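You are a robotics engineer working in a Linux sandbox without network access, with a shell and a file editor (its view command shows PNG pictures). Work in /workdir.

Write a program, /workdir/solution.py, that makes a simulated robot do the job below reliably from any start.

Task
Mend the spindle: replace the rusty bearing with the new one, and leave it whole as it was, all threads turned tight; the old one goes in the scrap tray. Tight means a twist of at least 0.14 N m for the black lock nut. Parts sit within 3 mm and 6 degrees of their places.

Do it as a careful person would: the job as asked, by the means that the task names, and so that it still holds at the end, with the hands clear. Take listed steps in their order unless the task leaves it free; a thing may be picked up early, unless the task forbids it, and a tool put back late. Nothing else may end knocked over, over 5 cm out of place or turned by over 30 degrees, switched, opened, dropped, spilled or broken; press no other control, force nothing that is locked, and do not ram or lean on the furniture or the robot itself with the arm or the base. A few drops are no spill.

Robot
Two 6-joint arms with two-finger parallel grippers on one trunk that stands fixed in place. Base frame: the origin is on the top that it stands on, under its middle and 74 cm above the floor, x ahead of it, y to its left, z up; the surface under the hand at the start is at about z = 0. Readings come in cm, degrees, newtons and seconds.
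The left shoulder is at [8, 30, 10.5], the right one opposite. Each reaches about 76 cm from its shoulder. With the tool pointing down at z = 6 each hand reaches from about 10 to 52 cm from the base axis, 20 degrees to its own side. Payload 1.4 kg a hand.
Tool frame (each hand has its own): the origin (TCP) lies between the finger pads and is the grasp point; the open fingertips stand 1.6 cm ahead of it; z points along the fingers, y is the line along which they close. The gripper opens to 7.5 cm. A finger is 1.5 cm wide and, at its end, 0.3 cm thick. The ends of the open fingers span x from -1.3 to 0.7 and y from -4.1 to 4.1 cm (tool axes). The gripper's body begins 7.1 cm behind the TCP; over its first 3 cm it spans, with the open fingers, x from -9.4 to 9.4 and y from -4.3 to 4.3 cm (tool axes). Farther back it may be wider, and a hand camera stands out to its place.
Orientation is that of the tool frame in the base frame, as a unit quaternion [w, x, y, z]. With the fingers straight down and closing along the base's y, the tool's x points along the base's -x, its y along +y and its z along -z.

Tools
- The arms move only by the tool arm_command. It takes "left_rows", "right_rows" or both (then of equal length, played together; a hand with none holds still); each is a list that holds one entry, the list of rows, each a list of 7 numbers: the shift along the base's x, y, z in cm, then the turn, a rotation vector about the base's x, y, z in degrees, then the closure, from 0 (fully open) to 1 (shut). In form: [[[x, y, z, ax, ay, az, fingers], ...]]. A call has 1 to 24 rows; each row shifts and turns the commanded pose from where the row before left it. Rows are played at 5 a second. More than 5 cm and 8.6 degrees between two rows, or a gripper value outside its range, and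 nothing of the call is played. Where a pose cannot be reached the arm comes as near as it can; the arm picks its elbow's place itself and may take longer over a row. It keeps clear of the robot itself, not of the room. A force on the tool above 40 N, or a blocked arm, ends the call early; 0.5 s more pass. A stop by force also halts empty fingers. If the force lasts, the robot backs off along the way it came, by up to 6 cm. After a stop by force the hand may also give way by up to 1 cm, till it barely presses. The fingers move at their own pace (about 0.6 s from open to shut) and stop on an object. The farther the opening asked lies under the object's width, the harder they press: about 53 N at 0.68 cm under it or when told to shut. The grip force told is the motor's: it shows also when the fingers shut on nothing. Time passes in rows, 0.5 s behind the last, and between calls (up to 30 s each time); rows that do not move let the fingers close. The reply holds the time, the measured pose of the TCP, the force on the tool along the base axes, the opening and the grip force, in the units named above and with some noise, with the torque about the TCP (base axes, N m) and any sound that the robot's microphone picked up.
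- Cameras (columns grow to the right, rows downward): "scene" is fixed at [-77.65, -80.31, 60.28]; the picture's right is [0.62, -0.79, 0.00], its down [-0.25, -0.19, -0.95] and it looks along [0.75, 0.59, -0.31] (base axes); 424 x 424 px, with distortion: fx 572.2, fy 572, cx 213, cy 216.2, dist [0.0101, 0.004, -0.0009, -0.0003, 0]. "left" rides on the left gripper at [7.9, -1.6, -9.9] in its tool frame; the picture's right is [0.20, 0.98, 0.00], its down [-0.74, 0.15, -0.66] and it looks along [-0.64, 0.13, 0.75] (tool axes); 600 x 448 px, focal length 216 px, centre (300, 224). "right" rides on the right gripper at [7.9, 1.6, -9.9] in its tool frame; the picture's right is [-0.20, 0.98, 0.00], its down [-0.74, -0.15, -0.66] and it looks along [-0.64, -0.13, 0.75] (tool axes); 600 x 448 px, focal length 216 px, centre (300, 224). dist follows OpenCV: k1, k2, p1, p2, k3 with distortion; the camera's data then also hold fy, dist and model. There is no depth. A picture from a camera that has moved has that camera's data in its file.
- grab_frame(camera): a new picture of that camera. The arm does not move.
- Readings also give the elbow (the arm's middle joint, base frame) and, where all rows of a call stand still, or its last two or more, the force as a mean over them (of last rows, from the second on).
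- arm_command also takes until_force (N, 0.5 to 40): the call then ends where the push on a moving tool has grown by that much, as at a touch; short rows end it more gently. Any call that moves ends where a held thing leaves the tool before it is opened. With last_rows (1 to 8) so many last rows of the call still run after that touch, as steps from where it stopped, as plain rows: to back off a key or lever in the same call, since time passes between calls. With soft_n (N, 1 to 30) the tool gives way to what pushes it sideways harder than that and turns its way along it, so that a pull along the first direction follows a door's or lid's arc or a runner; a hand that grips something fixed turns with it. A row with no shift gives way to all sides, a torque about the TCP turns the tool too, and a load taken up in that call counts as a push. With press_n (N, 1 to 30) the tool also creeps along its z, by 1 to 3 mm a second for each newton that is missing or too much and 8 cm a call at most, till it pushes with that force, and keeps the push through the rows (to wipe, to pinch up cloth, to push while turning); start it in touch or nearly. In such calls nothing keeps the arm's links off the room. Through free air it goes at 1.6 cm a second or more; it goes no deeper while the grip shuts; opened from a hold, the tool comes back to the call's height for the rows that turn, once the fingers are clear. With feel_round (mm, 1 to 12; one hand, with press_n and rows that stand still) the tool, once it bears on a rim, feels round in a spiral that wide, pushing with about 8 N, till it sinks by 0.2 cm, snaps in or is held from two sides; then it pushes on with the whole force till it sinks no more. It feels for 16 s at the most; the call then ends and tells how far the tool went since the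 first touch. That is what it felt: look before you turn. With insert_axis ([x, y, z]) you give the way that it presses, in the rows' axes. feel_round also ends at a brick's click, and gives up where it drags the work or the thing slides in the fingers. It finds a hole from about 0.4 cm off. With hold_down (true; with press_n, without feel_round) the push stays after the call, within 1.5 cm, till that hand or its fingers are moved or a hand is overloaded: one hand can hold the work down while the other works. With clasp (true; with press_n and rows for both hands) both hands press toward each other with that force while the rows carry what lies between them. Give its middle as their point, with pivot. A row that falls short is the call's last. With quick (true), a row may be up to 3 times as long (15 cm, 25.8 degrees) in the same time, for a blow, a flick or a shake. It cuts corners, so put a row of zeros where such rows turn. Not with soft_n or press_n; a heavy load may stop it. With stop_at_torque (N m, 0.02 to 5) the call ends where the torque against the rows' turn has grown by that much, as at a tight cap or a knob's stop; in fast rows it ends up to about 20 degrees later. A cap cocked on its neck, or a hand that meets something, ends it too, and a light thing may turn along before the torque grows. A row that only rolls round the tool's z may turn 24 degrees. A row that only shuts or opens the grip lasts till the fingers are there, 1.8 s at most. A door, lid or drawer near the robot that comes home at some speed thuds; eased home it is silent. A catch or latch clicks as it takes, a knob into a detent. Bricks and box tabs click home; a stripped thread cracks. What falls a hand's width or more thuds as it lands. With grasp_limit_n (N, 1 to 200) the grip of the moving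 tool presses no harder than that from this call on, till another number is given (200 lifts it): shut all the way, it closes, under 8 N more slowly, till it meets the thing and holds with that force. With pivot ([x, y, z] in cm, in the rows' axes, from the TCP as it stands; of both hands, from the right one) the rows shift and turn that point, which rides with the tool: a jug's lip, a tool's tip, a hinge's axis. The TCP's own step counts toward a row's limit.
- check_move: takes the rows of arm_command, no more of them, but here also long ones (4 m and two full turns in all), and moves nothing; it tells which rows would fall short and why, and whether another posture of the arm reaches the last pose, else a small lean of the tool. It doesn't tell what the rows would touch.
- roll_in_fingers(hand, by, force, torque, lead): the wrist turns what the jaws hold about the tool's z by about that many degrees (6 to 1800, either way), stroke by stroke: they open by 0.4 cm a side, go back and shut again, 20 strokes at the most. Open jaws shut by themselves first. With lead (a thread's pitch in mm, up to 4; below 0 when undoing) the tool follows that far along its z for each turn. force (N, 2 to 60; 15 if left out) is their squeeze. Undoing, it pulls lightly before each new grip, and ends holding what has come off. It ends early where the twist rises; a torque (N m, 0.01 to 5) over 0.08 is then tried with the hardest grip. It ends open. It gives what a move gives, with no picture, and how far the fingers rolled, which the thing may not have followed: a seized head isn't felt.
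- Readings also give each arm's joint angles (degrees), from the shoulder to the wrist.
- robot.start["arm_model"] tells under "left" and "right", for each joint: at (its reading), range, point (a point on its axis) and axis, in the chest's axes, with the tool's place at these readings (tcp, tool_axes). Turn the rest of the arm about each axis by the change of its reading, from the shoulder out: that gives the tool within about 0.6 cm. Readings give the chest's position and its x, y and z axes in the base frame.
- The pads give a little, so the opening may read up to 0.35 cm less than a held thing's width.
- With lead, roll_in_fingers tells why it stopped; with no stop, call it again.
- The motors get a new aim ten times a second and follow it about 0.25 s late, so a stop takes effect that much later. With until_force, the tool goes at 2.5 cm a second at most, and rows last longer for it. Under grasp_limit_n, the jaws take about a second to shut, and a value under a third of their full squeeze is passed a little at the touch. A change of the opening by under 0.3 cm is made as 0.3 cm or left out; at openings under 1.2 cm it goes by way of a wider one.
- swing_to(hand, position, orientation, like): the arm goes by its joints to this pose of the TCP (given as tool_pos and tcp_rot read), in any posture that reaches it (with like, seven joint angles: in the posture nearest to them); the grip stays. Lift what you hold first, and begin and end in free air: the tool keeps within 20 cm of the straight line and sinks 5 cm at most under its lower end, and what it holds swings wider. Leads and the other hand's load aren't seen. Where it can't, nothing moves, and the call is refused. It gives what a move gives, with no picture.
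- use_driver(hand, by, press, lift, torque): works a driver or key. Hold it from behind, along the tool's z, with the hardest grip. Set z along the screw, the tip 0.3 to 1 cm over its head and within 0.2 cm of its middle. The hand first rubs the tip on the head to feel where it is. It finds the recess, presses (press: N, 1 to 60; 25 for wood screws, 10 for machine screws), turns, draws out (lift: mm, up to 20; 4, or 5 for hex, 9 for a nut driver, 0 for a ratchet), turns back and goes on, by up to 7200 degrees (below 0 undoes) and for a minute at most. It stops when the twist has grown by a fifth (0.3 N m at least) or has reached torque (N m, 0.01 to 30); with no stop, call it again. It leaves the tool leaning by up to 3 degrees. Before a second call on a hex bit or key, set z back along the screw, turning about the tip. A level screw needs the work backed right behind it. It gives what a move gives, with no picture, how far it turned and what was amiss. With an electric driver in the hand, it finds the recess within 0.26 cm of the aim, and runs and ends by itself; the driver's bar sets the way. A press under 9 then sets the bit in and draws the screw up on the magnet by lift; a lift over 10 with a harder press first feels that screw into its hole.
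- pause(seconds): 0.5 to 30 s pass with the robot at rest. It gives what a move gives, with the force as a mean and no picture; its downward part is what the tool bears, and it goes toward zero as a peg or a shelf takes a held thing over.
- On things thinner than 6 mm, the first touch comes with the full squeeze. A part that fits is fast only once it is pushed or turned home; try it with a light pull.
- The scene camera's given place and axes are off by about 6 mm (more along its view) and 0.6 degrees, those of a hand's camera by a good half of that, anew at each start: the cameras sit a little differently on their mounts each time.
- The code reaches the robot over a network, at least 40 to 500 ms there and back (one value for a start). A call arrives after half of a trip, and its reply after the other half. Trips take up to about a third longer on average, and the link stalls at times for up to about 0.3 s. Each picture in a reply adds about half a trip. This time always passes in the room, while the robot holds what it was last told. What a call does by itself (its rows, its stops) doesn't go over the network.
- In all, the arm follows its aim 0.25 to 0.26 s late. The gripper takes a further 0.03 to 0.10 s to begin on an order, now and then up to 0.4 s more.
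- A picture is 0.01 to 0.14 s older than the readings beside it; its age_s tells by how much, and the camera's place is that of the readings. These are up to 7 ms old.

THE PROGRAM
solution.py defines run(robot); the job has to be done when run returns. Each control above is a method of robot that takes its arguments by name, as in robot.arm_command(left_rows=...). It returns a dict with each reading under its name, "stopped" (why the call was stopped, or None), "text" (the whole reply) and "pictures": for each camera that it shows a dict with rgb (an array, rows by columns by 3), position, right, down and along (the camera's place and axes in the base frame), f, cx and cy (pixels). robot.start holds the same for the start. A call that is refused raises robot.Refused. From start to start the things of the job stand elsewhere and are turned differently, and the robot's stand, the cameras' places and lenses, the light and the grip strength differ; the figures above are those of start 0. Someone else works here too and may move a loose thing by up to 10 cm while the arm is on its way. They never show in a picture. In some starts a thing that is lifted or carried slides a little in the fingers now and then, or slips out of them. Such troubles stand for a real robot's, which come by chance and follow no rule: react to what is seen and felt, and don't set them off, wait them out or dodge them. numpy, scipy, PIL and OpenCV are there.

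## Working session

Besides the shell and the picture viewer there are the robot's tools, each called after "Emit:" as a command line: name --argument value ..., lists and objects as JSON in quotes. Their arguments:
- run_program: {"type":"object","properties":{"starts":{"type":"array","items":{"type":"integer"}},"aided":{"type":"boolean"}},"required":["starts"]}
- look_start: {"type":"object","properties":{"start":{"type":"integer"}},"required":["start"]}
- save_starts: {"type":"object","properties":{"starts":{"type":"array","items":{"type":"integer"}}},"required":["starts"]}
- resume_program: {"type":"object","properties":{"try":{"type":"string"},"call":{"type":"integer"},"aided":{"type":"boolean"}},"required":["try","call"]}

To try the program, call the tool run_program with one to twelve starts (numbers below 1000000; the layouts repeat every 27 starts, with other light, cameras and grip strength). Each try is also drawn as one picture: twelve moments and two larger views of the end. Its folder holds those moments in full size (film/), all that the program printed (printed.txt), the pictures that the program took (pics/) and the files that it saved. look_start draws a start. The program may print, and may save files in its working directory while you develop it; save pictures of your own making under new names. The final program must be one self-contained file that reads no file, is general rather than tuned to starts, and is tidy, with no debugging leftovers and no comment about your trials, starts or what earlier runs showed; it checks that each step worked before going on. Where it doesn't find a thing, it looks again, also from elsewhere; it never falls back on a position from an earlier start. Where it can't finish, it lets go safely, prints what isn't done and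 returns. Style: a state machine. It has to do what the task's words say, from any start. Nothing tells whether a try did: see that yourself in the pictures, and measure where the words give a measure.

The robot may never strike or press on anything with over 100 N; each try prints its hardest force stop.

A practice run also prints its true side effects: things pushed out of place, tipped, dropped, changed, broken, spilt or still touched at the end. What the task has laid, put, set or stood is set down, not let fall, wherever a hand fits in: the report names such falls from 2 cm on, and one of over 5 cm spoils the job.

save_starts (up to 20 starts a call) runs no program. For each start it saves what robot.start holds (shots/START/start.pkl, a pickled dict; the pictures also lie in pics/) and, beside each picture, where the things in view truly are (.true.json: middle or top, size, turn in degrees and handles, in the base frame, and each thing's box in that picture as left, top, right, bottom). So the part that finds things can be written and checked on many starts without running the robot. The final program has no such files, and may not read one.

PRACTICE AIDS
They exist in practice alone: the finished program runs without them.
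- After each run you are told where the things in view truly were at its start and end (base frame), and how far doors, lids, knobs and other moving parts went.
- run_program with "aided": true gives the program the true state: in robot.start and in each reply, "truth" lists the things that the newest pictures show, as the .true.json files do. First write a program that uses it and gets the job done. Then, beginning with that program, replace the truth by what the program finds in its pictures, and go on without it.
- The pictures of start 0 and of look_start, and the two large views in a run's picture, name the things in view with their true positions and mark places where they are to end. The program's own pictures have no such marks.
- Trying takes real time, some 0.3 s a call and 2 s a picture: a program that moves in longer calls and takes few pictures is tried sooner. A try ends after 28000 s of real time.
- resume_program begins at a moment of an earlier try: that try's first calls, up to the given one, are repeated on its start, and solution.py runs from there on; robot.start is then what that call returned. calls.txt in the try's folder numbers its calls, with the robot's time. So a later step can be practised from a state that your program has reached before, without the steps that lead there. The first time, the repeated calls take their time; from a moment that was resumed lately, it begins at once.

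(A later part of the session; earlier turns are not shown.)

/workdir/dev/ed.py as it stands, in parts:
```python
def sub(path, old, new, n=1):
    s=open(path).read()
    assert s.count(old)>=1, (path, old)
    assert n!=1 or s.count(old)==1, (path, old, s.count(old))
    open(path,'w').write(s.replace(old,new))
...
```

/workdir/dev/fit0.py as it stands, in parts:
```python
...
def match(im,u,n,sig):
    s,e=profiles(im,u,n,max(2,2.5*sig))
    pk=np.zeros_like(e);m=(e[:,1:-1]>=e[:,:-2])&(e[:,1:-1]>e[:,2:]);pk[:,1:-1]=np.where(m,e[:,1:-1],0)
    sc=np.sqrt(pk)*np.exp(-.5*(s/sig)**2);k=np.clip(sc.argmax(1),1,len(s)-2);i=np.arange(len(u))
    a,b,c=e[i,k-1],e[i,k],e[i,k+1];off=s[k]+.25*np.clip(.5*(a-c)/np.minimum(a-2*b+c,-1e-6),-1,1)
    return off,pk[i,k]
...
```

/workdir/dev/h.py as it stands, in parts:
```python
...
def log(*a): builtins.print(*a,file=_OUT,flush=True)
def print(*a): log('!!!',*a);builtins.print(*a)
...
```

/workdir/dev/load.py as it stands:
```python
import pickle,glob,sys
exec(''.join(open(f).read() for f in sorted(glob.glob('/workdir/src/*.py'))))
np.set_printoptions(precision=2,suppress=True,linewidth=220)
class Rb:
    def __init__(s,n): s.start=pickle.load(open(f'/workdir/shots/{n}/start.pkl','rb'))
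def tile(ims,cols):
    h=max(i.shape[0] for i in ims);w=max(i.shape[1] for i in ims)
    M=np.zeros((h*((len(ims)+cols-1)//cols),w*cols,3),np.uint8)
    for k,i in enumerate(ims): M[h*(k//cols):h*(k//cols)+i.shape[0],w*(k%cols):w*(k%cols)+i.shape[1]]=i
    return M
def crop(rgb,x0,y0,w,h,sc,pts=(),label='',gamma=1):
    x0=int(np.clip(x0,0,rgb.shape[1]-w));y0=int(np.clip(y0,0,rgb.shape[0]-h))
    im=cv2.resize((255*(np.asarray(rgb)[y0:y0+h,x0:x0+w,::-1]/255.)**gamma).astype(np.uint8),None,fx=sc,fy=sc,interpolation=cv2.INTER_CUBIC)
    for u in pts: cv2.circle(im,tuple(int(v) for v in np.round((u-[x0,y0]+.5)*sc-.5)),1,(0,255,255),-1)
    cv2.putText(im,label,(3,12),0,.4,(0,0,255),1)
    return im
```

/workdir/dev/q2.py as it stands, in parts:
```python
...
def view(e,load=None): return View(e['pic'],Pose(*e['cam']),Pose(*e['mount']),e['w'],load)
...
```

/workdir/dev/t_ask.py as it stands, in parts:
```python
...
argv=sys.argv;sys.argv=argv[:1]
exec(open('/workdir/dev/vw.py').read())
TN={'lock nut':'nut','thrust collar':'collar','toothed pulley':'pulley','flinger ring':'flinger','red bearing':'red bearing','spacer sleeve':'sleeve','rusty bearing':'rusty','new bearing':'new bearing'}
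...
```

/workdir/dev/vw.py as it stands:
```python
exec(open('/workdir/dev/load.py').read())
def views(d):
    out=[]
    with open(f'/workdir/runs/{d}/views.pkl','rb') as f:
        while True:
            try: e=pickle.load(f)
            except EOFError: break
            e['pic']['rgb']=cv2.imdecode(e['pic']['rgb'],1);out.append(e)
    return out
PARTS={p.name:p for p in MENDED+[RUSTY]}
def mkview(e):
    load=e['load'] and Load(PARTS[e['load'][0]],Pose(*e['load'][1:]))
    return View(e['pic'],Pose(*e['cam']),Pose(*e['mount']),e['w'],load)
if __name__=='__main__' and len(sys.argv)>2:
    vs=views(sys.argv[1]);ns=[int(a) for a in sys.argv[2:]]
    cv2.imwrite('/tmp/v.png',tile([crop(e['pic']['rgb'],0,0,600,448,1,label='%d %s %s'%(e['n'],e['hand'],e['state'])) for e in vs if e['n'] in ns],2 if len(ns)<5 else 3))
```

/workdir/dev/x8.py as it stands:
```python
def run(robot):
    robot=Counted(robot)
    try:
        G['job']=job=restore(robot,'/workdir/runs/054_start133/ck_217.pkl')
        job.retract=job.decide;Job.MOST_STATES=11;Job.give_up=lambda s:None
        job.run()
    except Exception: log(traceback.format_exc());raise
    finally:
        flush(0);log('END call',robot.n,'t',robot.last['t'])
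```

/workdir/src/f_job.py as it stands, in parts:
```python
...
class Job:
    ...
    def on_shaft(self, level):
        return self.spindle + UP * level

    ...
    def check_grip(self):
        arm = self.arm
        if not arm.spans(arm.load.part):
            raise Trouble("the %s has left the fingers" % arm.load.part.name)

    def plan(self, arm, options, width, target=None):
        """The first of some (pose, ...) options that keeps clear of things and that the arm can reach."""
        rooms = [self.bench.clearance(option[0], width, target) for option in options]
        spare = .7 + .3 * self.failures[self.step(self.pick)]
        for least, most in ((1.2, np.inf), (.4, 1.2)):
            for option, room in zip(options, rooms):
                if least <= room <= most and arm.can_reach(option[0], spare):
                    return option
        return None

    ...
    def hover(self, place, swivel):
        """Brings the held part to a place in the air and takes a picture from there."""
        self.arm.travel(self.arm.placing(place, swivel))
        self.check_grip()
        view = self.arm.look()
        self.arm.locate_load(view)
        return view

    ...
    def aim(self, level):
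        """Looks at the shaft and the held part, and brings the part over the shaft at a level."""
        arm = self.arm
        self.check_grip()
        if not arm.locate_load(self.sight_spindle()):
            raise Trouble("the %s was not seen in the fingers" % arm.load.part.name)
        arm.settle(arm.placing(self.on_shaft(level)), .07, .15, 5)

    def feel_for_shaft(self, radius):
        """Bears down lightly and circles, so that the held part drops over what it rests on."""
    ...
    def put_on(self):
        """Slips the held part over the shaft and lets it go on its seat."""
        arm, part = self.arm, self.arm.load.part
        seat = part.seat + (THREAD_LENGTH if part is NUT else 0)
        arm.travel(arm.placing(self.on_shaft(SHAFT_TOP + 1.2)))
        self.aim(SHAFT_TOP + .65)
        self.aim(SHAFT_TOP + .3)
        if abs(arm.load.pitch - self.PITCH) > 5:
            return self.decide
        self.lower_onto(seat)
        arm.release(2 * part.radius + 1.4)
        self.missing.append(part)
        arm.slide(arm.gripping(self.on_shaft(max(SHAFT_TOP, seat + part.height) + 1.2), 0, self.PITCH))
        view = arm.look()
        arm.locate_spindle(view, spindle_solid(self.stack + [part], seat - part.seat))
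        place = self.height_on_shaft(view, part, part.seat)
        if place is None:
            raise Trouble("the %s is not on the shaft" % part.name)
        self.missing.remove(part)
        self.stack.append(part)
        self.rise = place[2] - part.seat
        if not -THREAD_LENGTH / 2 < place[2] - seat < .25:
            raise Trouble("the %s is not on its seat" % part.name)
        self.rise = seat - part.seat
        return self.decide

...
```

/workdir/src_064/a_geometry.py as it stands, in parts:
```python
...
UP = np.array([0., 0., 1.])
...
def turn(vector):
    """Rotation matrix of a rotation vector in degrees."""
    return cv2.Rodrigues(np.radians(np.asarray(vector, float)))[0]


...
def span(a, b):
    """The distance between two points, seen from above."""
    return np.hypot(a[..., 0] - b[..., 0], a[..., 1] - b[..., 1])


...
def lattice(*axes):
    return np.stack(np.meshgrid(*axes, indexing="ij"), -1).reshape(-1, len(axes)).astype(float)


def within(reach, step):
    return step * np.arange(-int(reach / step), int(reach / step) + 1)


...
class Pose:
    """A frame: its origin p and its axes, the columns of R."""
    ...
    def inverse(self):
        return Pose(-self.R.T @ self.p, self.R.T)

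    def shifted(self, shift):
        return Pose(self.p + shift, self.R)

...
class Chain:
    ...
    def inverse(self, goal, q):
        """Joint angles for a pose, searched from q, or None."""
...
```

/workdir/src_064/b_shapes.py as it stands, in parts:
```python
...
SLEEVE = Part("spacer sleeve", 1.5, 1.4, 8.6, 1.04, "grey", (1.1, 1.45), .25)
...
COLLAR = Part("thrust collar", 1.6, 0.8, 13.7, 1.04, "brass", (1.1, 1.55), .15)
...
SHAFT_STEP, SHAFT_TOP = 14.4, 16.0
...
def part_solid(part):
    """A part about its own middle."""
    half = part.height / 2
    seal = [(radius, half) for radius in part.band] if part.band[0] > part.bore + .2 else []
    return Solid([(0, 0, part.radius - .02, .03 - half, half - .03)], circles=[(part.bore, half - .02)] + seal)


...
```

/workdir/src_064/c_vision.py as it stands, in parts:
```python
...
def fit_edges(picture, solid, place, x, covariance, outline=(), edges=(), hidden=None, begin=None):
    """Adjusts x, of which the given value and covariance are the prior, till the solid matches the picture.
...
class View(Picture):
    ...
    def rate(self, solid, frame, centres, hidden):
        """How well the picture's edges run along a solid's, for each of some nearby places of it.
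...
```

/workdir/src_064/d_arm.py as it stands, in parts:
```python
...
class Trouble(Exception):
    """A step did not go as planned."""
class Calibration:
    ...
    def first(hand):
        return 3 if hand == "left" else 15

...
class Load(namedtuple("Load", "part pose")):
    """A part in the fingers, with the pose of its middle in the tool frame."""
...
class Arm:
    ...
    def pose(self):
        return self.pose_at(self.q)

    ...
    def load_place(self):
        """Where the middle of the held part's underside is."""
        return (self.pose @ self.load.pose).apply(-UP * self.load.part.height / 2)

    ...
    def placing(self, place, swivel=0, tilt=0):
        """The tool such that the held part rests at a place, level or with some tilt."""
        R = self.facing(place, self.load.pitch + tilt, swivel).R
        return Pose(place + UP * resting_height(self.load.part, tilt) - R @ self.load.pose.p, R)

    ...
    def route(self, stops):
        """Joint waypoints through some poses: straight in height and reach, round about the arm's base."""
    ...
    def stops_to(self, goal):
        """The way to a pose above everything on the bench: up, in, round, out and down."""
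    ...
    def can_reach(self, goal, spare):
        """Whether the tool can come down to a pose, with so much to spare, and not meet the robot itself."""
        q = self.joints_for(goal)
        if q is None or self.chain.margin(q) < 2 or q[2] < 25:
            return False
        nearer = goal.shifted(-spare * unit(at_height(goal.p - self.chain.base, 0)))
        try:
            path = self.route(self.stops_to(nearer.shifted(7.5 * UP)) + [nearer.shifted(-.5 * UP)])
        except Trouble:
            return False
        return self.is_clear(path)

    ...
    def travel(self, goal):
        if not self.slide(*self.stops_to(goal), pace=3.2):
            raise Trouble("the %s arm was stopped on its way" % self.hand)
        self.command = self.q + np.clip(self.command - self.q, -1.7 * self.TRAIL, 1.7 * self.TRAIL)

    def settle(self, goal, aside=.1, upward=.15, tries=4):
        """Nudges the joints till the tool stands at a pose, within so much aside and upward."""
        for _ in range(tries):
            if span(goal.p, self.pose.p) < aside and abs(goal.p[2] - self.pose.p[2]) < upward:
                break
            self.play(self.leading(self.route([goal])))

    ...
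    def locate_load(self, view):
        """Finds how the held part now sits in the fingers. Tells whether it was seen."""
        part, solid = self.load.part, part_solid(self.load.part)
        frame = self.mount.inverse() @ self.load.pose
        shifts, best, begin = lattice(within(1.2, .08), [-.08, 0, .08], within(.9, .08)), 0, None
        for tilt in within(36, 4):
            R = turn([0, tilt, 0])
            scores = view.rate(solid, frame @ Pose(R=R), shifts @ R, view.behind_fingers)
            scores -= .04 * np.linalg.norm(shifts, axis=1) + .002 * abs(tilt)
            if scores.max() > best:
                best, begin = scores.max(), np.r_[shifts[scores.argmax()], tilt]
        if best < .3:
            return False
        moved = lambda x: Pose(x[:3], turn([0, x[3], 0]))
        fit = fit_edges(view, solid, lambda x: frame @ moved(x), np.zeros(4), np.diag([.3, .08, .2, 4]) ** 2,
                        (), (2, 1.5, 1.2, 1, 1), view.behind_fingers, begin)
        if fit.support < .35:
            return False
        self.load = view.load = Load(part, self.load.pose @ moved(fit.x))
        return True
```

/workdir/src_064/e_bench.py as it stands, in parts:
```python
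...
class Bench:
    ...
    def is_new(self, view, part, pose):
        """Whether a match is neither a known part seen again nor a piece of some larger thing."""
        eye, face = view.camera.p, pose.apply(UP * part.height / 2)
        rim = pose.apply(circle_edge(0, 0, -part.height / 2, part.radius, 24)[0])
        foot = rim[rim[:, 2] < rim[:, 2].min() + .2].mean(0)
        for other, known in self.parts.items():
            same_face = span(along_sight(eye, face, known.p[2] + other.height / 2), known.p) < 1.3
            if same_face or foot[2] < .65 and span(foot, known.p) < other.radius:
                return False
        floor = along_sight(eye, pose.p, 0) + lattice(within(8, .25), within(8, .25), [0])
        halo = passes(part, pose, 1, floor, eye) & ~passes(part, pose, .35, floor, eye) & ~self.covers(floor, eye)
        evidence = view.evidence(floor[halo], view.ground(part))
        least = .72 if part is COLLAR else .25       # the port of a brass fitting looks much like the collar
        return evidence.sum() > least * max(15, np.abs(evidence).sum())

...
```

View /tmp/v.png

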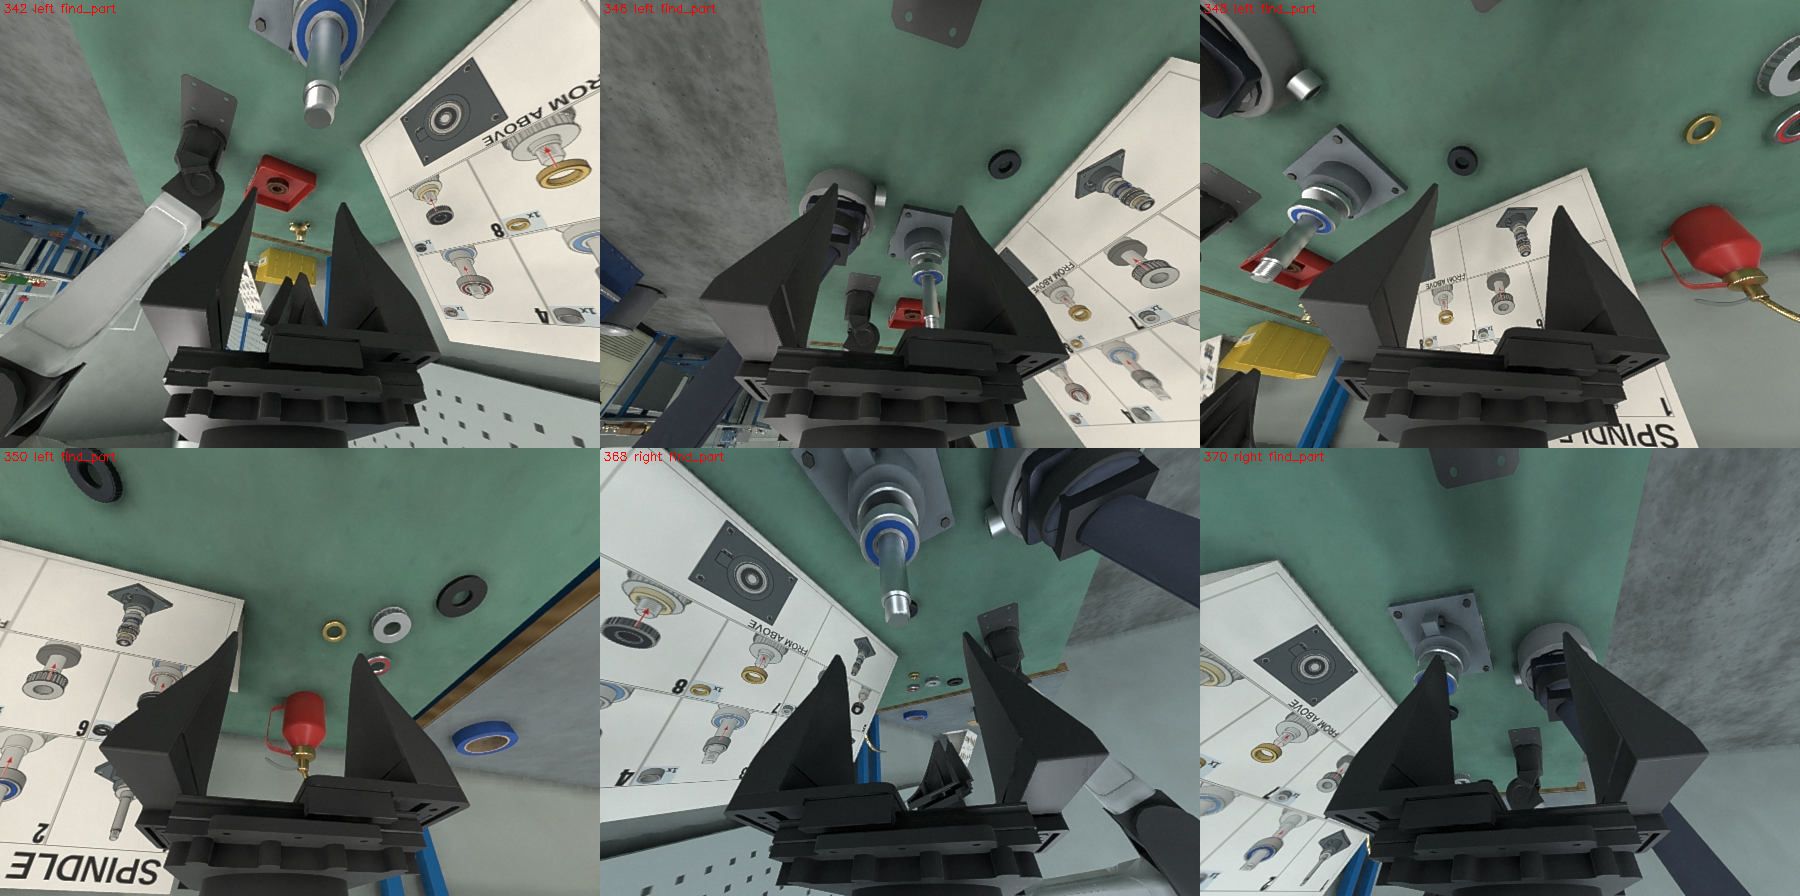

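```bash
cd /workdir && cat dev/ed.py && python3 - <<'E'
exec(open('dev/ed.py').read())
sub(J,'''        arm.settle(arm.placing(self.on_shaft(level)), .07, .15, 5)
''','''        arm.settle(arm.placing(self.on_shaft(level)), .07, .15, 5)
        self.check_centred()
''')
sub(J,'''    def plan(self, arm, options, width, target=None):''','''    def check_centred(self):
        arm = self.arm
        if span(arm.load_place, self.spindle) > 1:
            raise Trouble("the %s is not in line with the shaft" % arm.load.part.name)

    def plan(self, arm, options, width, target=None):''')
sub(J,'''            self.check_grip()
            if arm.load_place[2] > max(goal + .6, low_enough):''','''            self.check_grip()
            self.check_centred()
            if arm.load_place[2] > max(goal + .6, low_enough):''')
sub(J,'''        arm.travel(arm.placing(self.on_shaft(SHAFT_TOP + 1.2)))
        self.aim(SHAFT_TOP + .65)''','''        arm.travel(arm.placing(self.on_shaft(SHAFT_TOP + 2.1)))
        self.aim(SHAFT_TOP + .65)''')
sub(A,'''        try:
            path = self.route(self.stops_to(nearer''','''        try:
            self.route(self.stops_to(goal.shifted(7.5 * UP)))
            path = self.route(self.stops_to(nearer''')
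sub(B,'''        least = .72 if part is COLLAR else .25       # the port of a brass fitting looks much like the collar''','''        least = .72 if part in (COLLAR, SLEEVE) else .25     # a pipe fitting's ports look much like these two''')
E
grep -n "least = " src/e_bench.py; cat mk.sh
```

```text
def sub(path, old, new, n=1):
    s=open(path).read()
    assert s.count(old)>=1, (path, old)
    assert n!=1 or s.count(old)==1, (path, old, s.count(old))
    open(path,'w').write(s.replace(old,new))
def between(path,a,b,new):
    s=open(path).read();i=s.index(a);j=s.index(b,i+1)
    open(path,'w').write(s[:i]+new+s[j:])
A='src/d_arm.py';J='src/f_job.py';V='src/c_vision.py';B='src/e_bench.py';S='src/b_shapes.py';H='dev/h.py';Gm='src/a_geometry.py'
61:        least = .72 if part in (COLLAR, SLEEVE) else .25     # a pipe fitting's ports look much like these two
#!/bin/bash
cat src/*.py "$@" > solution.py; python3 -m py_compile solution.py
```

```bash
cd /workdir && sed -e "s#054_start133/ck_217#064_start159/ck_304#; s/MOST_STATES=11/MOST_STATES=7/" dev/x8.py > dev/x9.py && ./mk.sh dev/h.py dev/x9.py && sed -i 's/SHAFT_TOP + 2.1)))/SHAFT_TOP + 1.2)))/' solution.py && grep -n "SHAFT_TOP + 1.2)))" solution.py
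```

```text
1683:        arm.travel(arm.placing(self.on_shaft(SHAFT_TOP + 1.2)))
```

Emit:
resume_program --try "064_start159" --call 304 --aided true

```text
start 159: the program ran to its end; ended at 642 s after 31 calls; force stops 0; side effects: sp spacer is still touched; picture: runs/065_start159/film.png
truly, at the start (base frame, cm): new bearing middle [12.7, 13.6, 0.7], turned -10.0 degrees; steel spacer sleeve middle [14.0, -5.0, 9.3], turned -90.0 degrees; red bearing middle [14.0, -5.0, 10.6], turned -90.0 degrees; black flinger ring middle [14.0, -5.0, 11.7], turned -90.0 degrees; toothed pulley middle [14.0, -5.0, 12.9], turned -90.0 degrees; brass thrust collar middle [14.0, -5.0, 14.1], turned -90.0 degrees; black lock nut middle [14.0, -5.0, 15.2], turned -90.0 degrees; rusty bearing middle [14.0, -5.0, 7.9], turned -90.0 degrees; scrap top [21.0, -35.0, 0.4], turned -90.0 degrees; oil can middle [47.0, 40.0, 9.3], turned -90.0 degrees; scrap tray middle [21.0, -35.0, 1.5], turned -90.0 degrees; yellow-marked valve body middle [34.5, -53.0, 2.5], turned -90.0 degrees; leaflet middle [37.5, 3.3, 13.3], turned -90.0 degrees
truly, at the end (base frame, cm): new bearing middle [14.0, -5.0, 7.9], turned -41.0 degrees; steel spacer sleeve middle [14.4, -6.1, 17.4], turned -90.0 degrees; red bearing middle [33.3, 45.2, 0.6], turned 14.0 degrees; brass thrust collar middle [29.3, 36.7, 0.4], turned 0.0 degrees; black lock nut middle [19.4, 10.9, 0.6], turned -172.0 degrees; rusty bearing middle [21.0, -35.3, 1.1], turned 155.0 degrees; scrap top [21.0, -35.0, 0.4], turned -90.0 degrees; scrap tray middle [21.0, -35.0, 1.5], turned -90.0 degrees; leaflet middle [37.5, 3.3, 13.3], turned -90.0 degrees; yellow-marked valve body middle [34.5, -53.0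, 2.5], turned -90.0 degrees
put_on: the spacer sleeve is not in line with the shaft
put_on: the spacer sleeve is not in line with the shaft
```

```bash
cd /workdir && cat runs/065_start159/log.txt | cut -c1-260; python3 - <<'E'
exec(open('dev/vw.py').read().replace("__name__=='__main__'","0"))
vs=views('065_start159')
print([e['n'] for e in vs])
cv2.imwrite('/tmp/v.png',tile([crop(e['pic']['rgb'],200,60,400,260,3,label='%d'%e['n']) for e in vs[:6]],3))
E
```

```text
== put_on call 304 t 590.1 left ['new'] rise 0.00 load spacer sleeve cpu 1
frame keys ['stopped', 'text', 'taken', 'truth', 'pictures']
   spindle 307 True sup 0.76/517 [-0.    0.07  0.03  0.23 -0.1  -0.13] S [14.6  -5.26 -2.29]
   held 307 True rate 0.65 sup 0.65/78 [-0.27 -0.05 -0.24 -0.36] p [ 0.45 -0.06  1.51] pitch 21.5 load-S [-1.43  2.37 15.81] lag [ 0.53 -0.77  0.01] F [-3.5  7.4 -3.3] w 2.80/49 true [12.7 -3.2 15.2] tilt 10
   settle 312 5 miss [-1.35  1.95 -0.68]
!!! put_on: the spacer sleeve is not in line with the shaft
== recover call 312 t 605.0 left ['new'] rise 0.00 load spacer sleeve cpu 1
== put_on call 314 t 607.3 left ['new'] rise 0.00 load spacer sleeve cpu 1
   spindle 316 True sup 0.66/377 [-0.07 -0.07 -0.01 -0.04  0.05 -0.19] S [14.59 -5.25 -2.27]
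   held 316 True rate 0.69 sup 0.68/79 [ 0.05  0.01 -0.13  3.16] p [ 0.45 -0.05  1.65] pitch 24.6 load-S [ 0.27 -1.57 17.07] lag [ 0.12  0.48 -0.47] F [ 0.2 -0.7  1.1] w 2.80/49 true [14.5 -6.9 16.6] tilt 3
   settle 321 5 miss [ 0.02 -0.16 -0.29]
   spindle 322 True sup 0.70/410 [ 0.04 -0.03 -0.05  0.09 -0.14  0.05] S [14.59 -5.25 -2.27]
   held 322 True rate 0.66 sup 0.68/77 [ 0.14  0.02 -0.15  2.56] p [ 0.39 -0.03  1.84] pitch 27.2 load-S [ 0.14 -0.27 16.16] lag [-0.3   0.85  0.18] F [ 0.7 -1.9  0.5] w 2.80/49 true [14.3 -5.5 15.9] tilt 3
   settle 327 5 miss [ 0.07 -0.27 -0.04]
   slide 328 True None miss [ 0.04 -0.23  1.12] load-S [ 0.06 -0.32 16.2 ] lag [-0.03  0.24 -0.92] F [ 0.3 -0.5  7.6] w 2.80/49
   feel 0.25 load-S [ 0.07 -0.31 16.2 ] lag [-0.05  0.27 -0.5 ] F [-0.9  5.6 -1.9] w 2.80/49
   slide 330 True None miss [ 0.11 -0.39  1.02] load-S [ 0.13 -0.47 16.04] lag [-0.1   0.23 -1.72] F [-0.1 -0.1  9.8] w 2.80/48
   feel 0.33 load-S [ 0.13 -0.93 16.14] lag [-0.17  0.82 -0.6 ] F [-1.3  0.3  0.1] w 2.80/49
   slide 332 True None miss [ 0.2  -0.85  1.12] load-S [ 0.23 -0.97 16.09] lag [-0.09  1.5  -2.  ] F [-0.4 -1.9  8.7] w 2.80/48
!!! put_on: the spacer sleeve is not in line with the shaft
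== recover call 332 t 638.2 left ['new'] rise 0.00 load spacer sleeve cpu 2
   slide 333 True 16 miss [ 0.22 -0.65 -0.56] load-S [ 0.24 -0.68 16.55] lag [0.11 0.66 0.15] F [-1.   3.5 -2.9] w 2.80/49
END call 335 t 642.0
[307, 316, 322]
```

View /tmp/v.png

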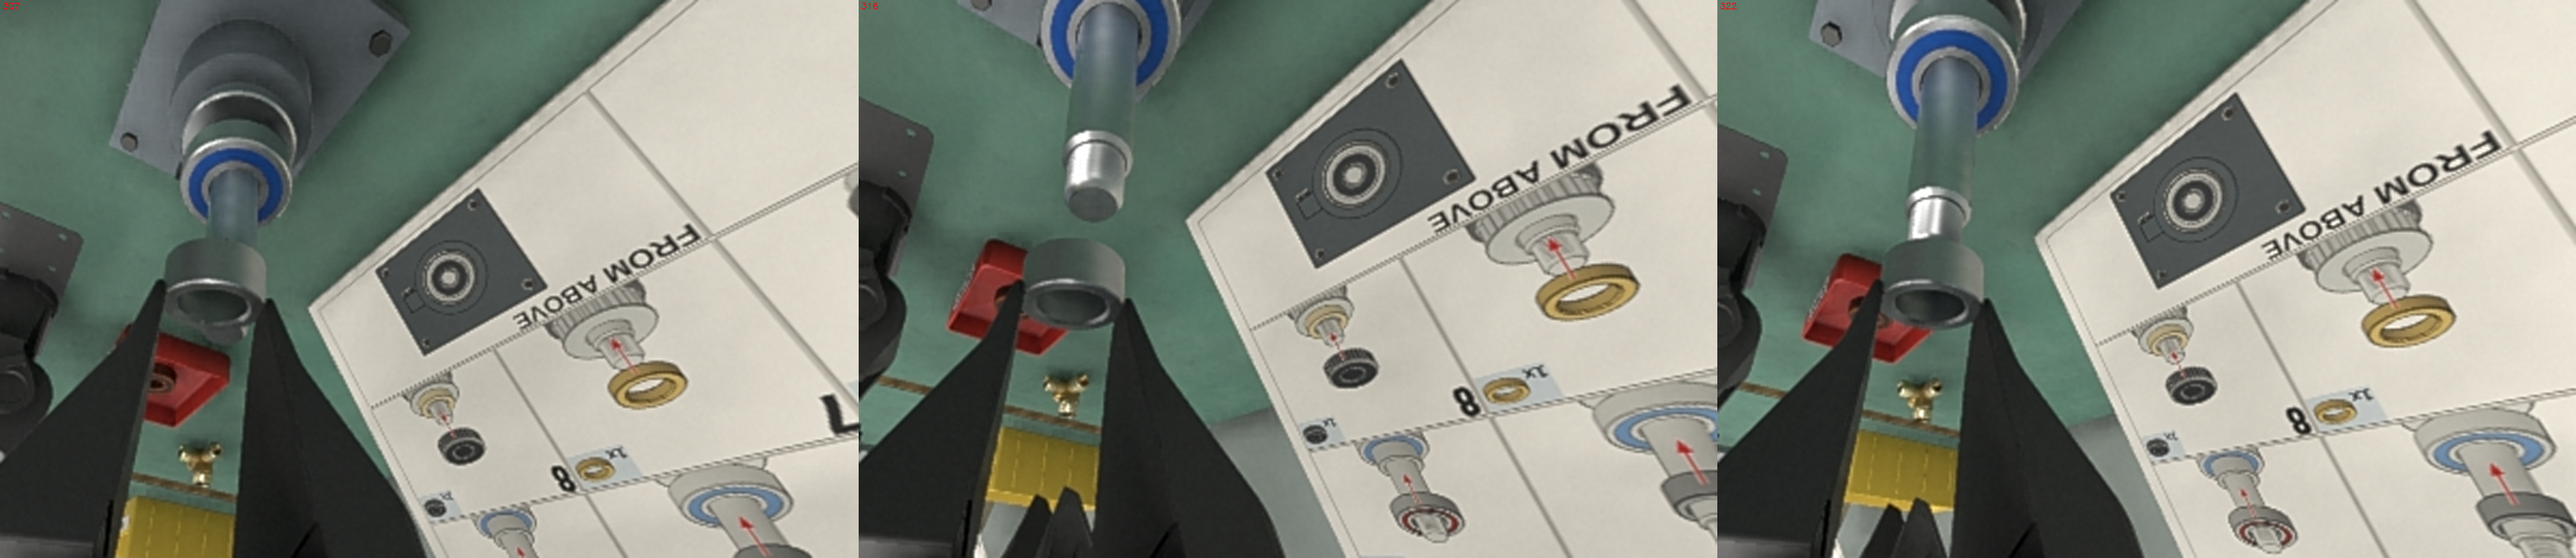

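```bash
cd /workdir && python3 - <<'E'
import glob,re,numpy as np
np.set_printoptions(precision=2,suppress=True,linewidth=200)
tot=0;first=[];later=[]
for f in sorted(glob.glob('runs/0[2-6]*/log.txt')):
    L=open(f).read().split('\n');part=None;seq=[];out=[]
    for l in L:
        m=re.match(r'   grip (.*?) dw \S+ \[(.*?)\] pitch (\S+)',l)
        if m:
            if seq: out.append((part,seq))
            part=m.group(1);seq=[('g',None,np.array(m.group(2).split(),float),float(m.group(3)),'')]
        m=re.match(r'   held (\d+) True .*?sup \S+ \[(.*?)\] p \[(.*?)\] pitch (\S+)(.*)',l)
        if m and seq: seq.append((m.group(1),np.array(m.group(2).split(),float),np.array(m.group(3).split(),float),float(m.group(4)),m.group(5)))
    if seq: out.append((part,seq))
    for part,seq in out:
        tot+=1
        if len(seq)>1: first.append(seq[1][1])
        later+= [s[1] for s in seq[2:]]
        if any(np.linalg.norm(s[1][:3])>.42 for s in seq[1:]) and abs(seq[0][3]-25)<6:
            print(f[5:-8],part,' | '.join('%s %s %.0f'%(s[0],s[2][[0,2]],s[3]) for s in seq[:6]))
print(tot,np.mean(first,0),np.std(first,0),np.mean(later,0),np.std(later,0))
E
```

```text
020_start41 red bearing g [0.13 1.24] 25 | 335 [0.07 1.3 ] 26 | 338 [0.4  1.82] 23 | 344 [0.36 1.89] 23
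021_start52 spacer sleeve g [0.43 1.26] 26 | 290 [-0.02  1.19] 24 | 293 [-0.01  1.15] 24 | 295 [-0.02  1.15] 23
021_start55 new bearing g [0.01 1.36] 25 | 231 [-0.09  1.48] 25 | 233 [0.35 2.04] 30 | 237 [0.34 2.07] 30
021_start55 toothed pulley g [0.11 1.23] 25 | 374 [0.   1.37] 25 | 376 [0.26 1.74] 24 | 382 [0.24 1.82] 23
026_start80 spacer sleeve g [0.45 1.23] 26 | 267 [-0.03  1.16] 24 | 270 [0.12 1.42] 24 | 276 [0.08 1.49] 23
036_start22 new bearing g [-0.09  1.46] 25 | 323 [-1.14  1.29] 38
045_start25 thrust collar g [0.18 1.34] 25 | 148 [0.57 1.63] 24 | 151 [0.51 1.73] 24
063_start148 toothed pulley g [-0.04  1.5 ] 25 | 399 [-0.1   1.51] 25 | 401 [0.22 1.92] 24 | 404 [0.17 2.  ] 24
063_start151 thrust collar g [0.35 1.46] 25 | 427 [-0.11  1.5 ] 25 | 429 [-0.17  1.57] 24 | 433 [-0.21  1.64] 24
064_start159 spacer sleeve g [-0.06  1.25] 25 | 304 [0.11 1.39] 22 | 307 [0.64 1.58] 20 | 313 [0.6 1.7] 21
1445 [ 0.07  0.01  0.04 -0.29] [0.1  0.02 0.07 1.13] [ 0.    0.   -0.01 -0.1 ] [0.04 0.01 0.05 0.74]
```

```bash
cd /workdir && cat dev/load.py | head -20; cat > dev/sl.py <<'E'
exec(open('/workdir/dev/vw.py').read().replace("__name__=='__main__'","0"))
np.set_printoptions(precision=2,suppress=True,linewidth=200)
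def locate(view,load,mode):
    part, solid = load.part, part_solid(load.part)
    frame = view.mount.inverse() @ load.pose
    shifts, best, begin = lattice(within(1.2, .08), [-.08, 0, .08], within(.9, .08)), 0, None
    for tilt in within(36, 4):
        R = turn([0, tilt, 0])
        scores = view.rate(solid, frame @ Pose(R=R), shifts @ R, view.behind_fingers)
        scores -= .04 * np.linalg.norm(shifts, axis=1) + .002 * abs(tilt)
        if scores.max() > best:
            best, begin = scores.max(), np.r_[shifts[scores.argmax()], tilt]
    moved = lambda x: Pose(x[:3], turn([0, x[3], 0]))
    slid=mode==1 and begin[0]+begin[2]<-.4
    sp=[.1,.08,1,4] if slid else [3,.08,3,10] if mode==2 else [.3,.08,.2,4]
    fit = fit_edges(view, solid, lambda x: frame @ moved(x), np.zeros(4), np.diag(sp) ** 2,
                    (), (2, 1.5, 1.2, 1, 1), view.behind_fingers, begin)
    l=Load(part,load.pose@moved(fit.x))
    return l,'%s %s %.0f sup %.2f'%(begin[[0,2]] if mode==0 else '',l.pose.p[[0,2]],l.pitch,fit.support)
for run,a,b in [('020_start41',335,338),('021_start55',231,233),('021_start55',374,376),('026_start80',267,270),('063_start148',399,401),('064_start159',304,307),('064_start159',304,313)]:
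    try: vs={e['n']:e for e in views(run)}
    except Exception as e: print(run,e);continue
    load=mkview(vs[a]).load;v=mkview(vs[b])
    print(run,b,load.part.name,load.pose.p[[0,2]],*[locate(v,load,m)[1] for m in (0,1,2)],sep=' | ')
E
./mk.sh; python3 dev/sl.py
```

```text
import pickle,glob,sys
exec(''.join(open(f).read() for f in sorted(glob.glob('/workdir/src/*.py'))))
np.set_printoptions(precision=2,suppress=True,linewidth=220)
class Rb:
    def __init__(s,n): s.start=pickle.load(open(f'/workdir/shots/{n}/start.pkl','rb'))
def tile(ims,cols):
    h=max(i.shape[0] for i in ims);w=max(i.shape[1] for i in ims)
    M=np.zeros((h*((len(ims)+cols-1)//cols),w*cols,3),np.uint8)
    for k,i in enumerate(ims): M[h*(k//cols):h*(k//cols)+i.shape[0],w*(k%cols):w*(k%cols)+i.shape[1]]=i
    return M
def crop(rgb,x0,y0,w,h,sc,pts=(),label='',gamma=1):
    x0=int(np.clip(x0,0,rgb.shape[1]-w));y0=int(np.clip(y0,0,rgb.shape[0]-h))
    im=cv2.resize((255*(np.asarray(rgb)[y0:y0+h,x0:x0+w,::-1]/255.)**gamma).astype(np.uint8),None,fx=sc,fy=sc,interpolation=cv2.INTER_CUBIC)
    for u in pts: cv2.circle(im,tuple(int(v) for v in np.round((u-[x0,y0]+.5)*sc-.5)),1,(0,255,255),-1)
    cv2.putText(im,label,(3,12),0,.4,(0,0,255),1)
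    return im
020_start41 | 338 | red bearing | [0.07 1.3 ] | [ 0.16 -0.8 ] [0.4  1.82] 23 sup 0.73 |  [0.35 1.9 ] 22 sup 0.72 |  [0.33 1.94] 22 sup 0.72
021_start55 | 233 | new bearing | [-0.09  1.48] | [ 0.08 -0.88] [0.35 2.04] 30 sup 0.72 |  [0.27 2.2 ] 28 sup 0.70 |  [0.32 2.1 ] 29 sup 0.70
021_start55 | 376 | toothed pulley | [0.   1.37] | [ 0.08 -0.56] [0.26 1.74] 24 sup 0.60 |  [0.21 1.81] 24 sup 0.71 |  [0.2  1.83] 24 sup 0.69
026_start80 | 270 | spacer sleeve | [-0.03  1.16] | [ 0.48 -0.64] [0.12 1.42] 23 sup 0.76 |  [0.12 1.42] 23 sup 0.76 |  [-0.   1.6] 23 sup 0.83
063_start148 | 401 | toothed pulley | [-0.1   1.51] | [ 0.16 -0.72] [0.22 1.92] 24 sup 0.77 |  [0.13 2.04] 24 sup 0.79 |  [0.12 2.05] 24 sup 0.78
064_start159 | 307 | spacer sleeve | [0.11 1.39] | [ 0.   -0.88] [0.64 1.58] 20 sup 0.57 |  [0.43 2.15] 25 sup 0.73 |  [0.34 2.42] 28 sup 0.71
064_start159 | 313 | spacer sleeve | [0.11 1.39] | [ 0.   -0.88] [0.62 1.65] 21 sup 0.61 |  [0.42 2.18] 25 sup 0.73 |  [0.4  2.22] 25 sup 0.76
```

```bash
cd /workdir && python3 - <<'E'
exec(open('dev/ed.py').read())
sub(A,'''        fit = fit_edges(view, solid, lambda x: frame @ moved(x), np.zeros(4), np.diag([.3, .08, .2, 4]) ** 2,
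''','''        spread = [.1, .08, 1, 4] if begin[0] + begin[2] < -.4 else [.3, .08, .2, 4]      # it slides straight down
        fit = fit_edges(view, solid, lambda x: frame @ moved(x), np.zeros(4), np.diag(spread) ** 2,
''')
E
./mk.sh dev/h.py dev/x9.py; awk 'length>120' src/*.py
```

```text
(no output)
```

Emit:
resume_program --try "064_start159" --call 304 --aided true

```text
start 159: the program ran to its end; ended at 800 s after 75 calls; force stops 0; side effects: sp spacer on the floor; picture: runs/066_start159/film.png
truly, at the start (base frame, cm): new bearing middle [12.7, 13.6, 0.7], turned -10.0 degrees; steel spacer sleeve middle [14.0, -5.0, 9.3], turned -90.0 degrees; red bearing middle [14.0, -5.0, 10.6], turned -90.0 degrees; black flinger ring middle [14.0, -5.0, 11.7], turned -90.0 degrees; toothed pulley middle [14.0, -5.0, 12.9], turned -90.0 degrees; brass thrust collar middle [14.0, -5.0, 14.1], turned -90.0 degrees; black lock nut middle [14.0, -5.0, 15.2], turned -90.0 degrees; rusty bearing middle [14.0, -5.0, 7.9], turned -90.0 degrees; scrap top [21.0, -35.0, 0.4], turned -90.0 degrees; oil can middle [47.0, 40.0, 9.3], turned -90.0 degrees; scrap tray middle [21.0, -35.0, 1.5], turned -90.0 degrees; yellow-marked valve body middle [34.5, -53.0, 2.5], turned -90.0 degrees; leaflet middle [37.5, 3.3, 13.3], turned -90.0 degrees
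truly, at the end (base frame, cm): new bearing middle [14.0, -5.0, 7.9], turned -41.0 degrees; red bearing middle [33.3, 45.2, 0.6], turned 14.0 degrees; black flinger ring middle [20.8, 49.4, 0.5], turned 36.0 degrees; toothed pulley middle [26.3, 43.3, 0.8], turned 17.0 degrees; brass thrust collar middle [29.3, 36.7, 0.4], turned 0.0 degrees; black lock nut middle [19.4, 10.9, 0.6], turned -172.0 degrees; rusty bearing middle [21.0, -35.3, 1.1], turned 155.0 degrees; scrap top [21.0, -35.0, 0.4], turned -90.0 degrees; oil can middle [47.0, 40.0, 9.3], turned -90.0 degrees; scrap tray middle [21.0, -35.0, 1.5], turned -90.0 degrees; leaflet middle [37.5, 3.3, 13.3], turned -90.0 degrees; yellow-marked valve body middle [34.5, -53.0, 2.5], turned -90.0 degrees
put_on: the left arm was stopped on its way
pick: the spacer sleeve is not where it was
```

```bash
cd /workdir && cat runs/066_start159/log.txt | cut -c1-240
```

```text
== put_on call 304 t 590.1 left ['new'] rise 0.00 load spacer sleeve cpu 0
      STOP 305 stopped in row 6 (left hand): the held thing left the tool; the commanded pose is now the measured one ['heard: thud, thud']
   slide 305 False None miss [13.58 52.91 -2.07] load [28.47 48.37 16.05] lag [0. 0. 0.] F [ 0.4 -0.6  0.5] w 1.88/0
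!!! put_on: the left arm was stopped on its way
== recover call 305 t 592.6 left ['new'] rise 0.00 load spacer sleeve cpu 0
   spans spacer sleeve 1.88
      STOP 306 None ['heard: thud, thud']
== find_part call 308 t 595.6 left ['new'] rise 0.00 load None cpu 0
frame keys ['stopped', 'text', 'taken', 'truth', 'pictures']
   match 309 spacer sleeve [34.2  44.17  0.18] from [34.13 44.41  0.7 ] rate 0.87 sup 0.51/90 
   is_new False spacer sleeve [34.2  44.17  0.88] None
   spindle 312 True sup 0.71/455 [-0.08 -0.04  0.    0.04 -0.03 -0.13] S [14.6  -5.26 -2.3 ]
   shaft 312 spacer sleeve None rate 0.43 
   match 318 spacer sleeve [27.85 43.02 -0.11] from [27.98 43.5   0.7 ] rate 0.66 sup 0.40/90 
   is_new False spacer sleeve [27.85 43.02  0.59] None
   match 325 spacer sleeve [ 36.95 -59.44   0.04] from [ 37.07 -59.54   0.7 ] rate 0.65 sup 0.44/90 
   is_new False spacer sleeve [ 36.95 -59.44   0.74] None
   match 325 spacer sleeve [ 36.79 -59.19   0.19] from [ 35.07 -58.04   0.7 ] rate 0.65 sup 0.44/90 
   is_new False spacer sleeve [ 36.79 -59.19   0.89] None
   match 329 spacer sleeve [ 36.27 -57.28   0.1 ] from [ 36.34 -57.26   0.7 ] rate 0.66 sup 0.50/90 
   is_new False spacer sleeve [ 36.27 -57.28   0.8 ] None
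   askew 337 spacer sleeve [20.39 12.05  1.54] [0.1  0.71 0.69] 
   is_new False spacer sleeve [20.39 12.05  1.54] None
   match 341 spacer sleeve [34.55 44.1   0.2 ] from [35.39 44.84  0.7 ] rate 0.70 sup 0.52/90 
   is_new False spacer sleeve [34.55 44.1   0.9 ] None
   askew 341 spacer sleeve [33.92 43.21  1.78] [-0.   -0.01  1.  ] 
   is_new False spacer sleeve [33.92 43.21  1.78] None
   match 345 spacer sleeve [27.61 42.92 -0.15] from [27.34 43.17  0.7 ] rate 0.72 sup 0.57/90 
   is_new False spacer sleeve [27.61 42.92  0.55] None
   match 359 spacer sleeve [34.71 44.61  0.14] from [34.6  45.03  0.7 ] rate 0.79 sup 0.40/90 
   is_new False spacer sleeve [34.71 44.61  0.84] None
   askew 365 spacer sleeve [ 17.18 -14.09   1.49] [-0.19  0.75  0.63] 
   is_new False spacer sleeve [ 17.18 -14.09   1.49] None
   askew 365 spacer sleeve [ 23.03 -27.76   1.46] [0.79 0.61 0.05] 
   is_new False spacer sleeve [ 23.03 -27.76   1.46] None
   match 371 spacer sleeve [ 36.29 -58.73   0.08] from [ 36.4  -58.53   0.7 ] rate 0.69 sup 0.62/90 
   is_new False spacer sleeve [ 36.29 -58.73   0.78] None
   match 373 spacer sleeve [ 35.46 -57.26  -0.03] from [ 35.34 -57.16   0.7 ] rate 0.75 sup 0.51/90 
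   is_new False spacer sleeve [ 35.46 -57.26   0.67] None
   askew 375 spacer sleeve [31.26 33.67  0.61] [-0.09  0.25  0.97] 
   is_new False spacer sleeve [31.26 33.67  0.61] None
   askew 375 spacer sleeve [30.73 32.33  1.02] [0.21 0.15 0.97] 
   is_new True spacer sleeve [30.73 32.33  1.02] None
== pick call 375 t 791.6 right ['new'] rise 0.00 load None cpu 56
   plan (0, np.float64(31.168309124438906)) call 377
   match 379 spacer sleeve None from [30.73 32.33  1.02] rate 0.04 sup 0.64/90 
!!! pick: the spacer sleeve is not where it was
END call 379 t 799.7
```

```bash
cd /workdir && ./mk.sh dev/h.py dev/x9.py && sed -i 's/SHAFT_TOP + 2.1)))/SHAFT_TOP + (1.2 if arm.robot.n < 306 else 2.1))))/' solution.py
```

```text
(no output)
```

Emit:
resume_program --try "064_start159" --call 304 --aided true

```text
start 159: the program ran to its end; ended at 663 s after 48 calls; force stops 0; side effects: sp upper is still touched; picture: runs/067_start159/film.png
truly, at the start (base frame, cm): new bearing middle [12.7, 13.6, 0.7], turned -10.0 degrees; steel spacer sleeve middle [14.0, -5.0, 9.3], turned -90.0 degrees; red bearing middle [14.0, -5.0, 10.6], turned -90.0 degrees; black flinger ring middle [14.0, -5.0, 11.7], turned -90.0 degrees; toothed pulley middle [14.0, -5.0, 12.9], turned -90.0 degrees; brass thrust collar middle [14.0, -5.0, 14.1], turned -90.0 degrees; black lock nut middle [14.0, -5.0, 15.2], turned -90.0 degrees; rusty bearing middle [14.0, -5.0, 7.9], turned -90.0 degrees; scrap top [21.0, -35.0, 0.4], turned -90.0 degrees; oil can middle [47.0, 40.0, 9.3], turned -90.0 degrees; scrap tray middle [21.0, -35.0, 1.5], turned -90.0 degrees; yellow-marked valve body middle [34.5, -53.0, 2.5], turned -90.0 degrees; leaflet middle [37.5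, 3.3, 13.3], turned -90.0 degrees
truly, at the end (base frame, cm): new bearing middle [14.0, -5.0, 7.9], turned -41.0 degrees; steel spacer sleeve middle [14.0, -5.0, 9.3], turned -90.0 degrees; red bearing middle [33.1, 45.2, 2.7], turned 14.0 degrees; black flinger ring middle [20.8, 49.4, 0.5], turned 36.0 degrees; toothed pulley middle [26.3, 43.3, 0.8], turned 17.0 degrees; brass thrust collar middle [29.3, 36.7, 0.4], turned 0.0 degrees; black lock nut middle [19.4, 10.9, 0.6], turned -172.0 degrees; rusty bearing middle [21.0, -35.3, 1.1], turned 155.0 degrees; scrap top [21.0, -35.0, 0.4], turned -90.0 degrees; oil can middle [47.0, 40.0, 9.3], turned -90.0 degrees; scrap tray middle [21.0, -35.0, 1.5], turned -90.0 degrees; yellow-marked valve body middle [34.5, -53.0, 2.5], turned -90.0 degrees; masking tape middle [47.0, 78.0, 1.3], turned -90.0 degrees; leaflet middle [37.5, 3.3, 13.3], turned -90.0 degrees
put_on: the spacer sleeve is not in line with the shaft
```

```bash
cd /workdir && cat runs/067_start159/log.txt | cut -c1-240
```

```text
== put_on call 304 t 590.1 left ['new'] rise 0.00 load spacer sleeve cpu 0
frame keys ['stopped', 'text', 'taken', 'truth', 'pictures']
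   spindle 307 True sup 0.76/517 [ 0.    0.08  0.03  0.24 -0.11 -0.12] S [14.6  -5.26 -2.29]
   held 307 True rate 0.66 sup 0.71/77 [-0.02 -0.   -0.53  2.91] p [ 0.33 -0.01  1.88] pitch 24.7 load-S [-1.35  2.2  15.5 ] lag [ 0.53 -0.77  0.01] F [-3.3  7.6 -3.1] w 2.80/49 true [12.7 -3.2 15.2] tilt 10
   settle 312 5 miss [-1.15  1.78 -0.88]
!!! put_on: the spacer sleeve is not in line with the shaft
== recover call 312 t 605.0 left ['new'] rise 0.00 load spacer sleeve cpu 1
== put_on call 314 t 607.2 left ['new'] rise 0.00 load spacer sleeve cpu 1
   spindle 316 True sup 0.65/314 [-0.08 -0.07 -0.01 -0.   -0.01 -0.28] S [14.6  -5.25 -2.28]
   held 316 True rate 0.70 sup 0.72/76 [ 0.01  0.01 -0.03  0.98] p [0.33 0.   1.91] pitch 25.7 load-S [ 0.33 -1.56 18.44] lag [0.28 0.15 0.05] F [-1.   3.9 -2.7] w 2.80/48 true [14.4 -6.7 18.2] tilt 2
   settle 321 5 miss [ 0.11 -0.26 -0.08]
   spindle 322 True sup 0.70/410 [-0.02 -0.02 -0.    0.04 -0.1  -0.02] S [14.6  -5.25 -2.28]
   held 322 True rate 0.70 sup 0.72/76 [ 0.01 -0.01 -0.01  0.19] p [ 0.32 -0.01  1.92] pitch 25.9 load-S [ 0.09 -0.3  16.56] lag [-0.19  0.53 -0.11] F [-1.6  4.4 -2.9] w 2.80/49 true [14.2 -5.5 16.4] tilt 2
   settle 327 5 miss [ 0.09 -0.32  0.07]
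   slide 328 True None miss [-0.09 -0.1  -0.28] load-S [-0.09 -0.1  14.9 ] lag [0.05 0.13 0.35] F [ 1.9 -4.2  1.7] w 2.80/49
   slide 329 True None miss [-0.01  0.03  0.8 ] load-S [ 0.   -0.02 14.52] lag [ 0.05  0.   -0.61] F [-0.8 -1.7  4.6] w 2.80/49
   feel 0.25 load-S [-0.01  0.09 13.84] lag [0.3  0.01 0.16] F [-3.2  4.5 -3.6] w 2.80/49
   slide 331 True None miss [-0.04  0.06 -0.14] load-S [-0.04  0.09 12.5 ] lag [ 0.3 -0.   0.2] F [-0.1 -2.9  2.1] w 2.80/49
   slide 332 True None miss [-0.09  0.07 -0.26] load-S [-0.1   0.07 11.03] lag [ 0.26 -0.1   0.47] F [-0.8 -2.6  1.6] w 2.80/48
   slide 333 True None miss [-0.06  0.04 -0.1 ] load-S [-0.07  0.04  9.73] lag [ 0.49 -0.03 -0.37] F [-1.   1.5  2.5] w 2.80/48
   slide 334 True None miss [-0.07  0.03  0.28] load-S [-0.08  0.03  8.82] lag [ 0.56 -0.04 -0.65] F [-0.9 -0.6  5.7] w 2.80/49
   release load-S [-0.08  0.03  8.82] lag [ 0.56 -0.04 -0.65] F [-0.9 -0.6  5.7] w 2.80/49 lag6 -0.4 Tz 0.01
   spindle 338 True sup 0.66/437 [-0.01 -0.03  0.02 -0.05  0.11 -0.03] S [14.59 -5.25 -2.28]
   shaft 338 spacer sleeve [0.   0.   8.55] rate 0.74 true [14.  -5.   8.6] tilt 0
== pick call 338 t 643.0 left ['new', 'spacer'] rise 0.00 load None cpu 2
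   plan (25, np.float64(0.0)) call 339
   match 342 red bearing [34.84 44.39 -0.3 ] from [34.86 44.36  0.4 ] rate 0.83 sup 0.69/178 true [33.3 45.2  0. ] tilt 0
   match 344 red bearing [34.85 44.42 -0.28] from [34.84 44.39  0.3 ] rate 0.82 sup 0.62/177 true [33.3 45.2  0. ] tilt 0
   settle 347 3 miss [ 0.01  0.06 -0.19]
   slide 348 True 12 miss [-0.01  0.06 -0.02] tcp [34.38 44.25  1.53] lag [-0.15 -0.07 -0.4 ] F [-0.3 -1.5  6.6] w 5.99/0
   settle 348 0 miss [-0.01  0.06 -0.02]
   grip red bearing dw -0.20 [ 0.03 -0.    1.3 ] pitch 25.8
   held 352 True rate 0.79 sup 0.75/161 [ 0.12  0.02 -0.03  0.03] p [-0.06  0.02  1.38] pitch 25.8 load [34.67 44.47  1.85] lag [0.29 0.1  1.24] F [ 0.7  0.2 -3.9] w 4.00/49 true [33.1 45.2  2.1] tilt 1
END call 352 t 663.1
```

```bash
cd /workdir && cp -r src src_068 && ./mk.sh dev/h.py
```

```text
(no output)
```

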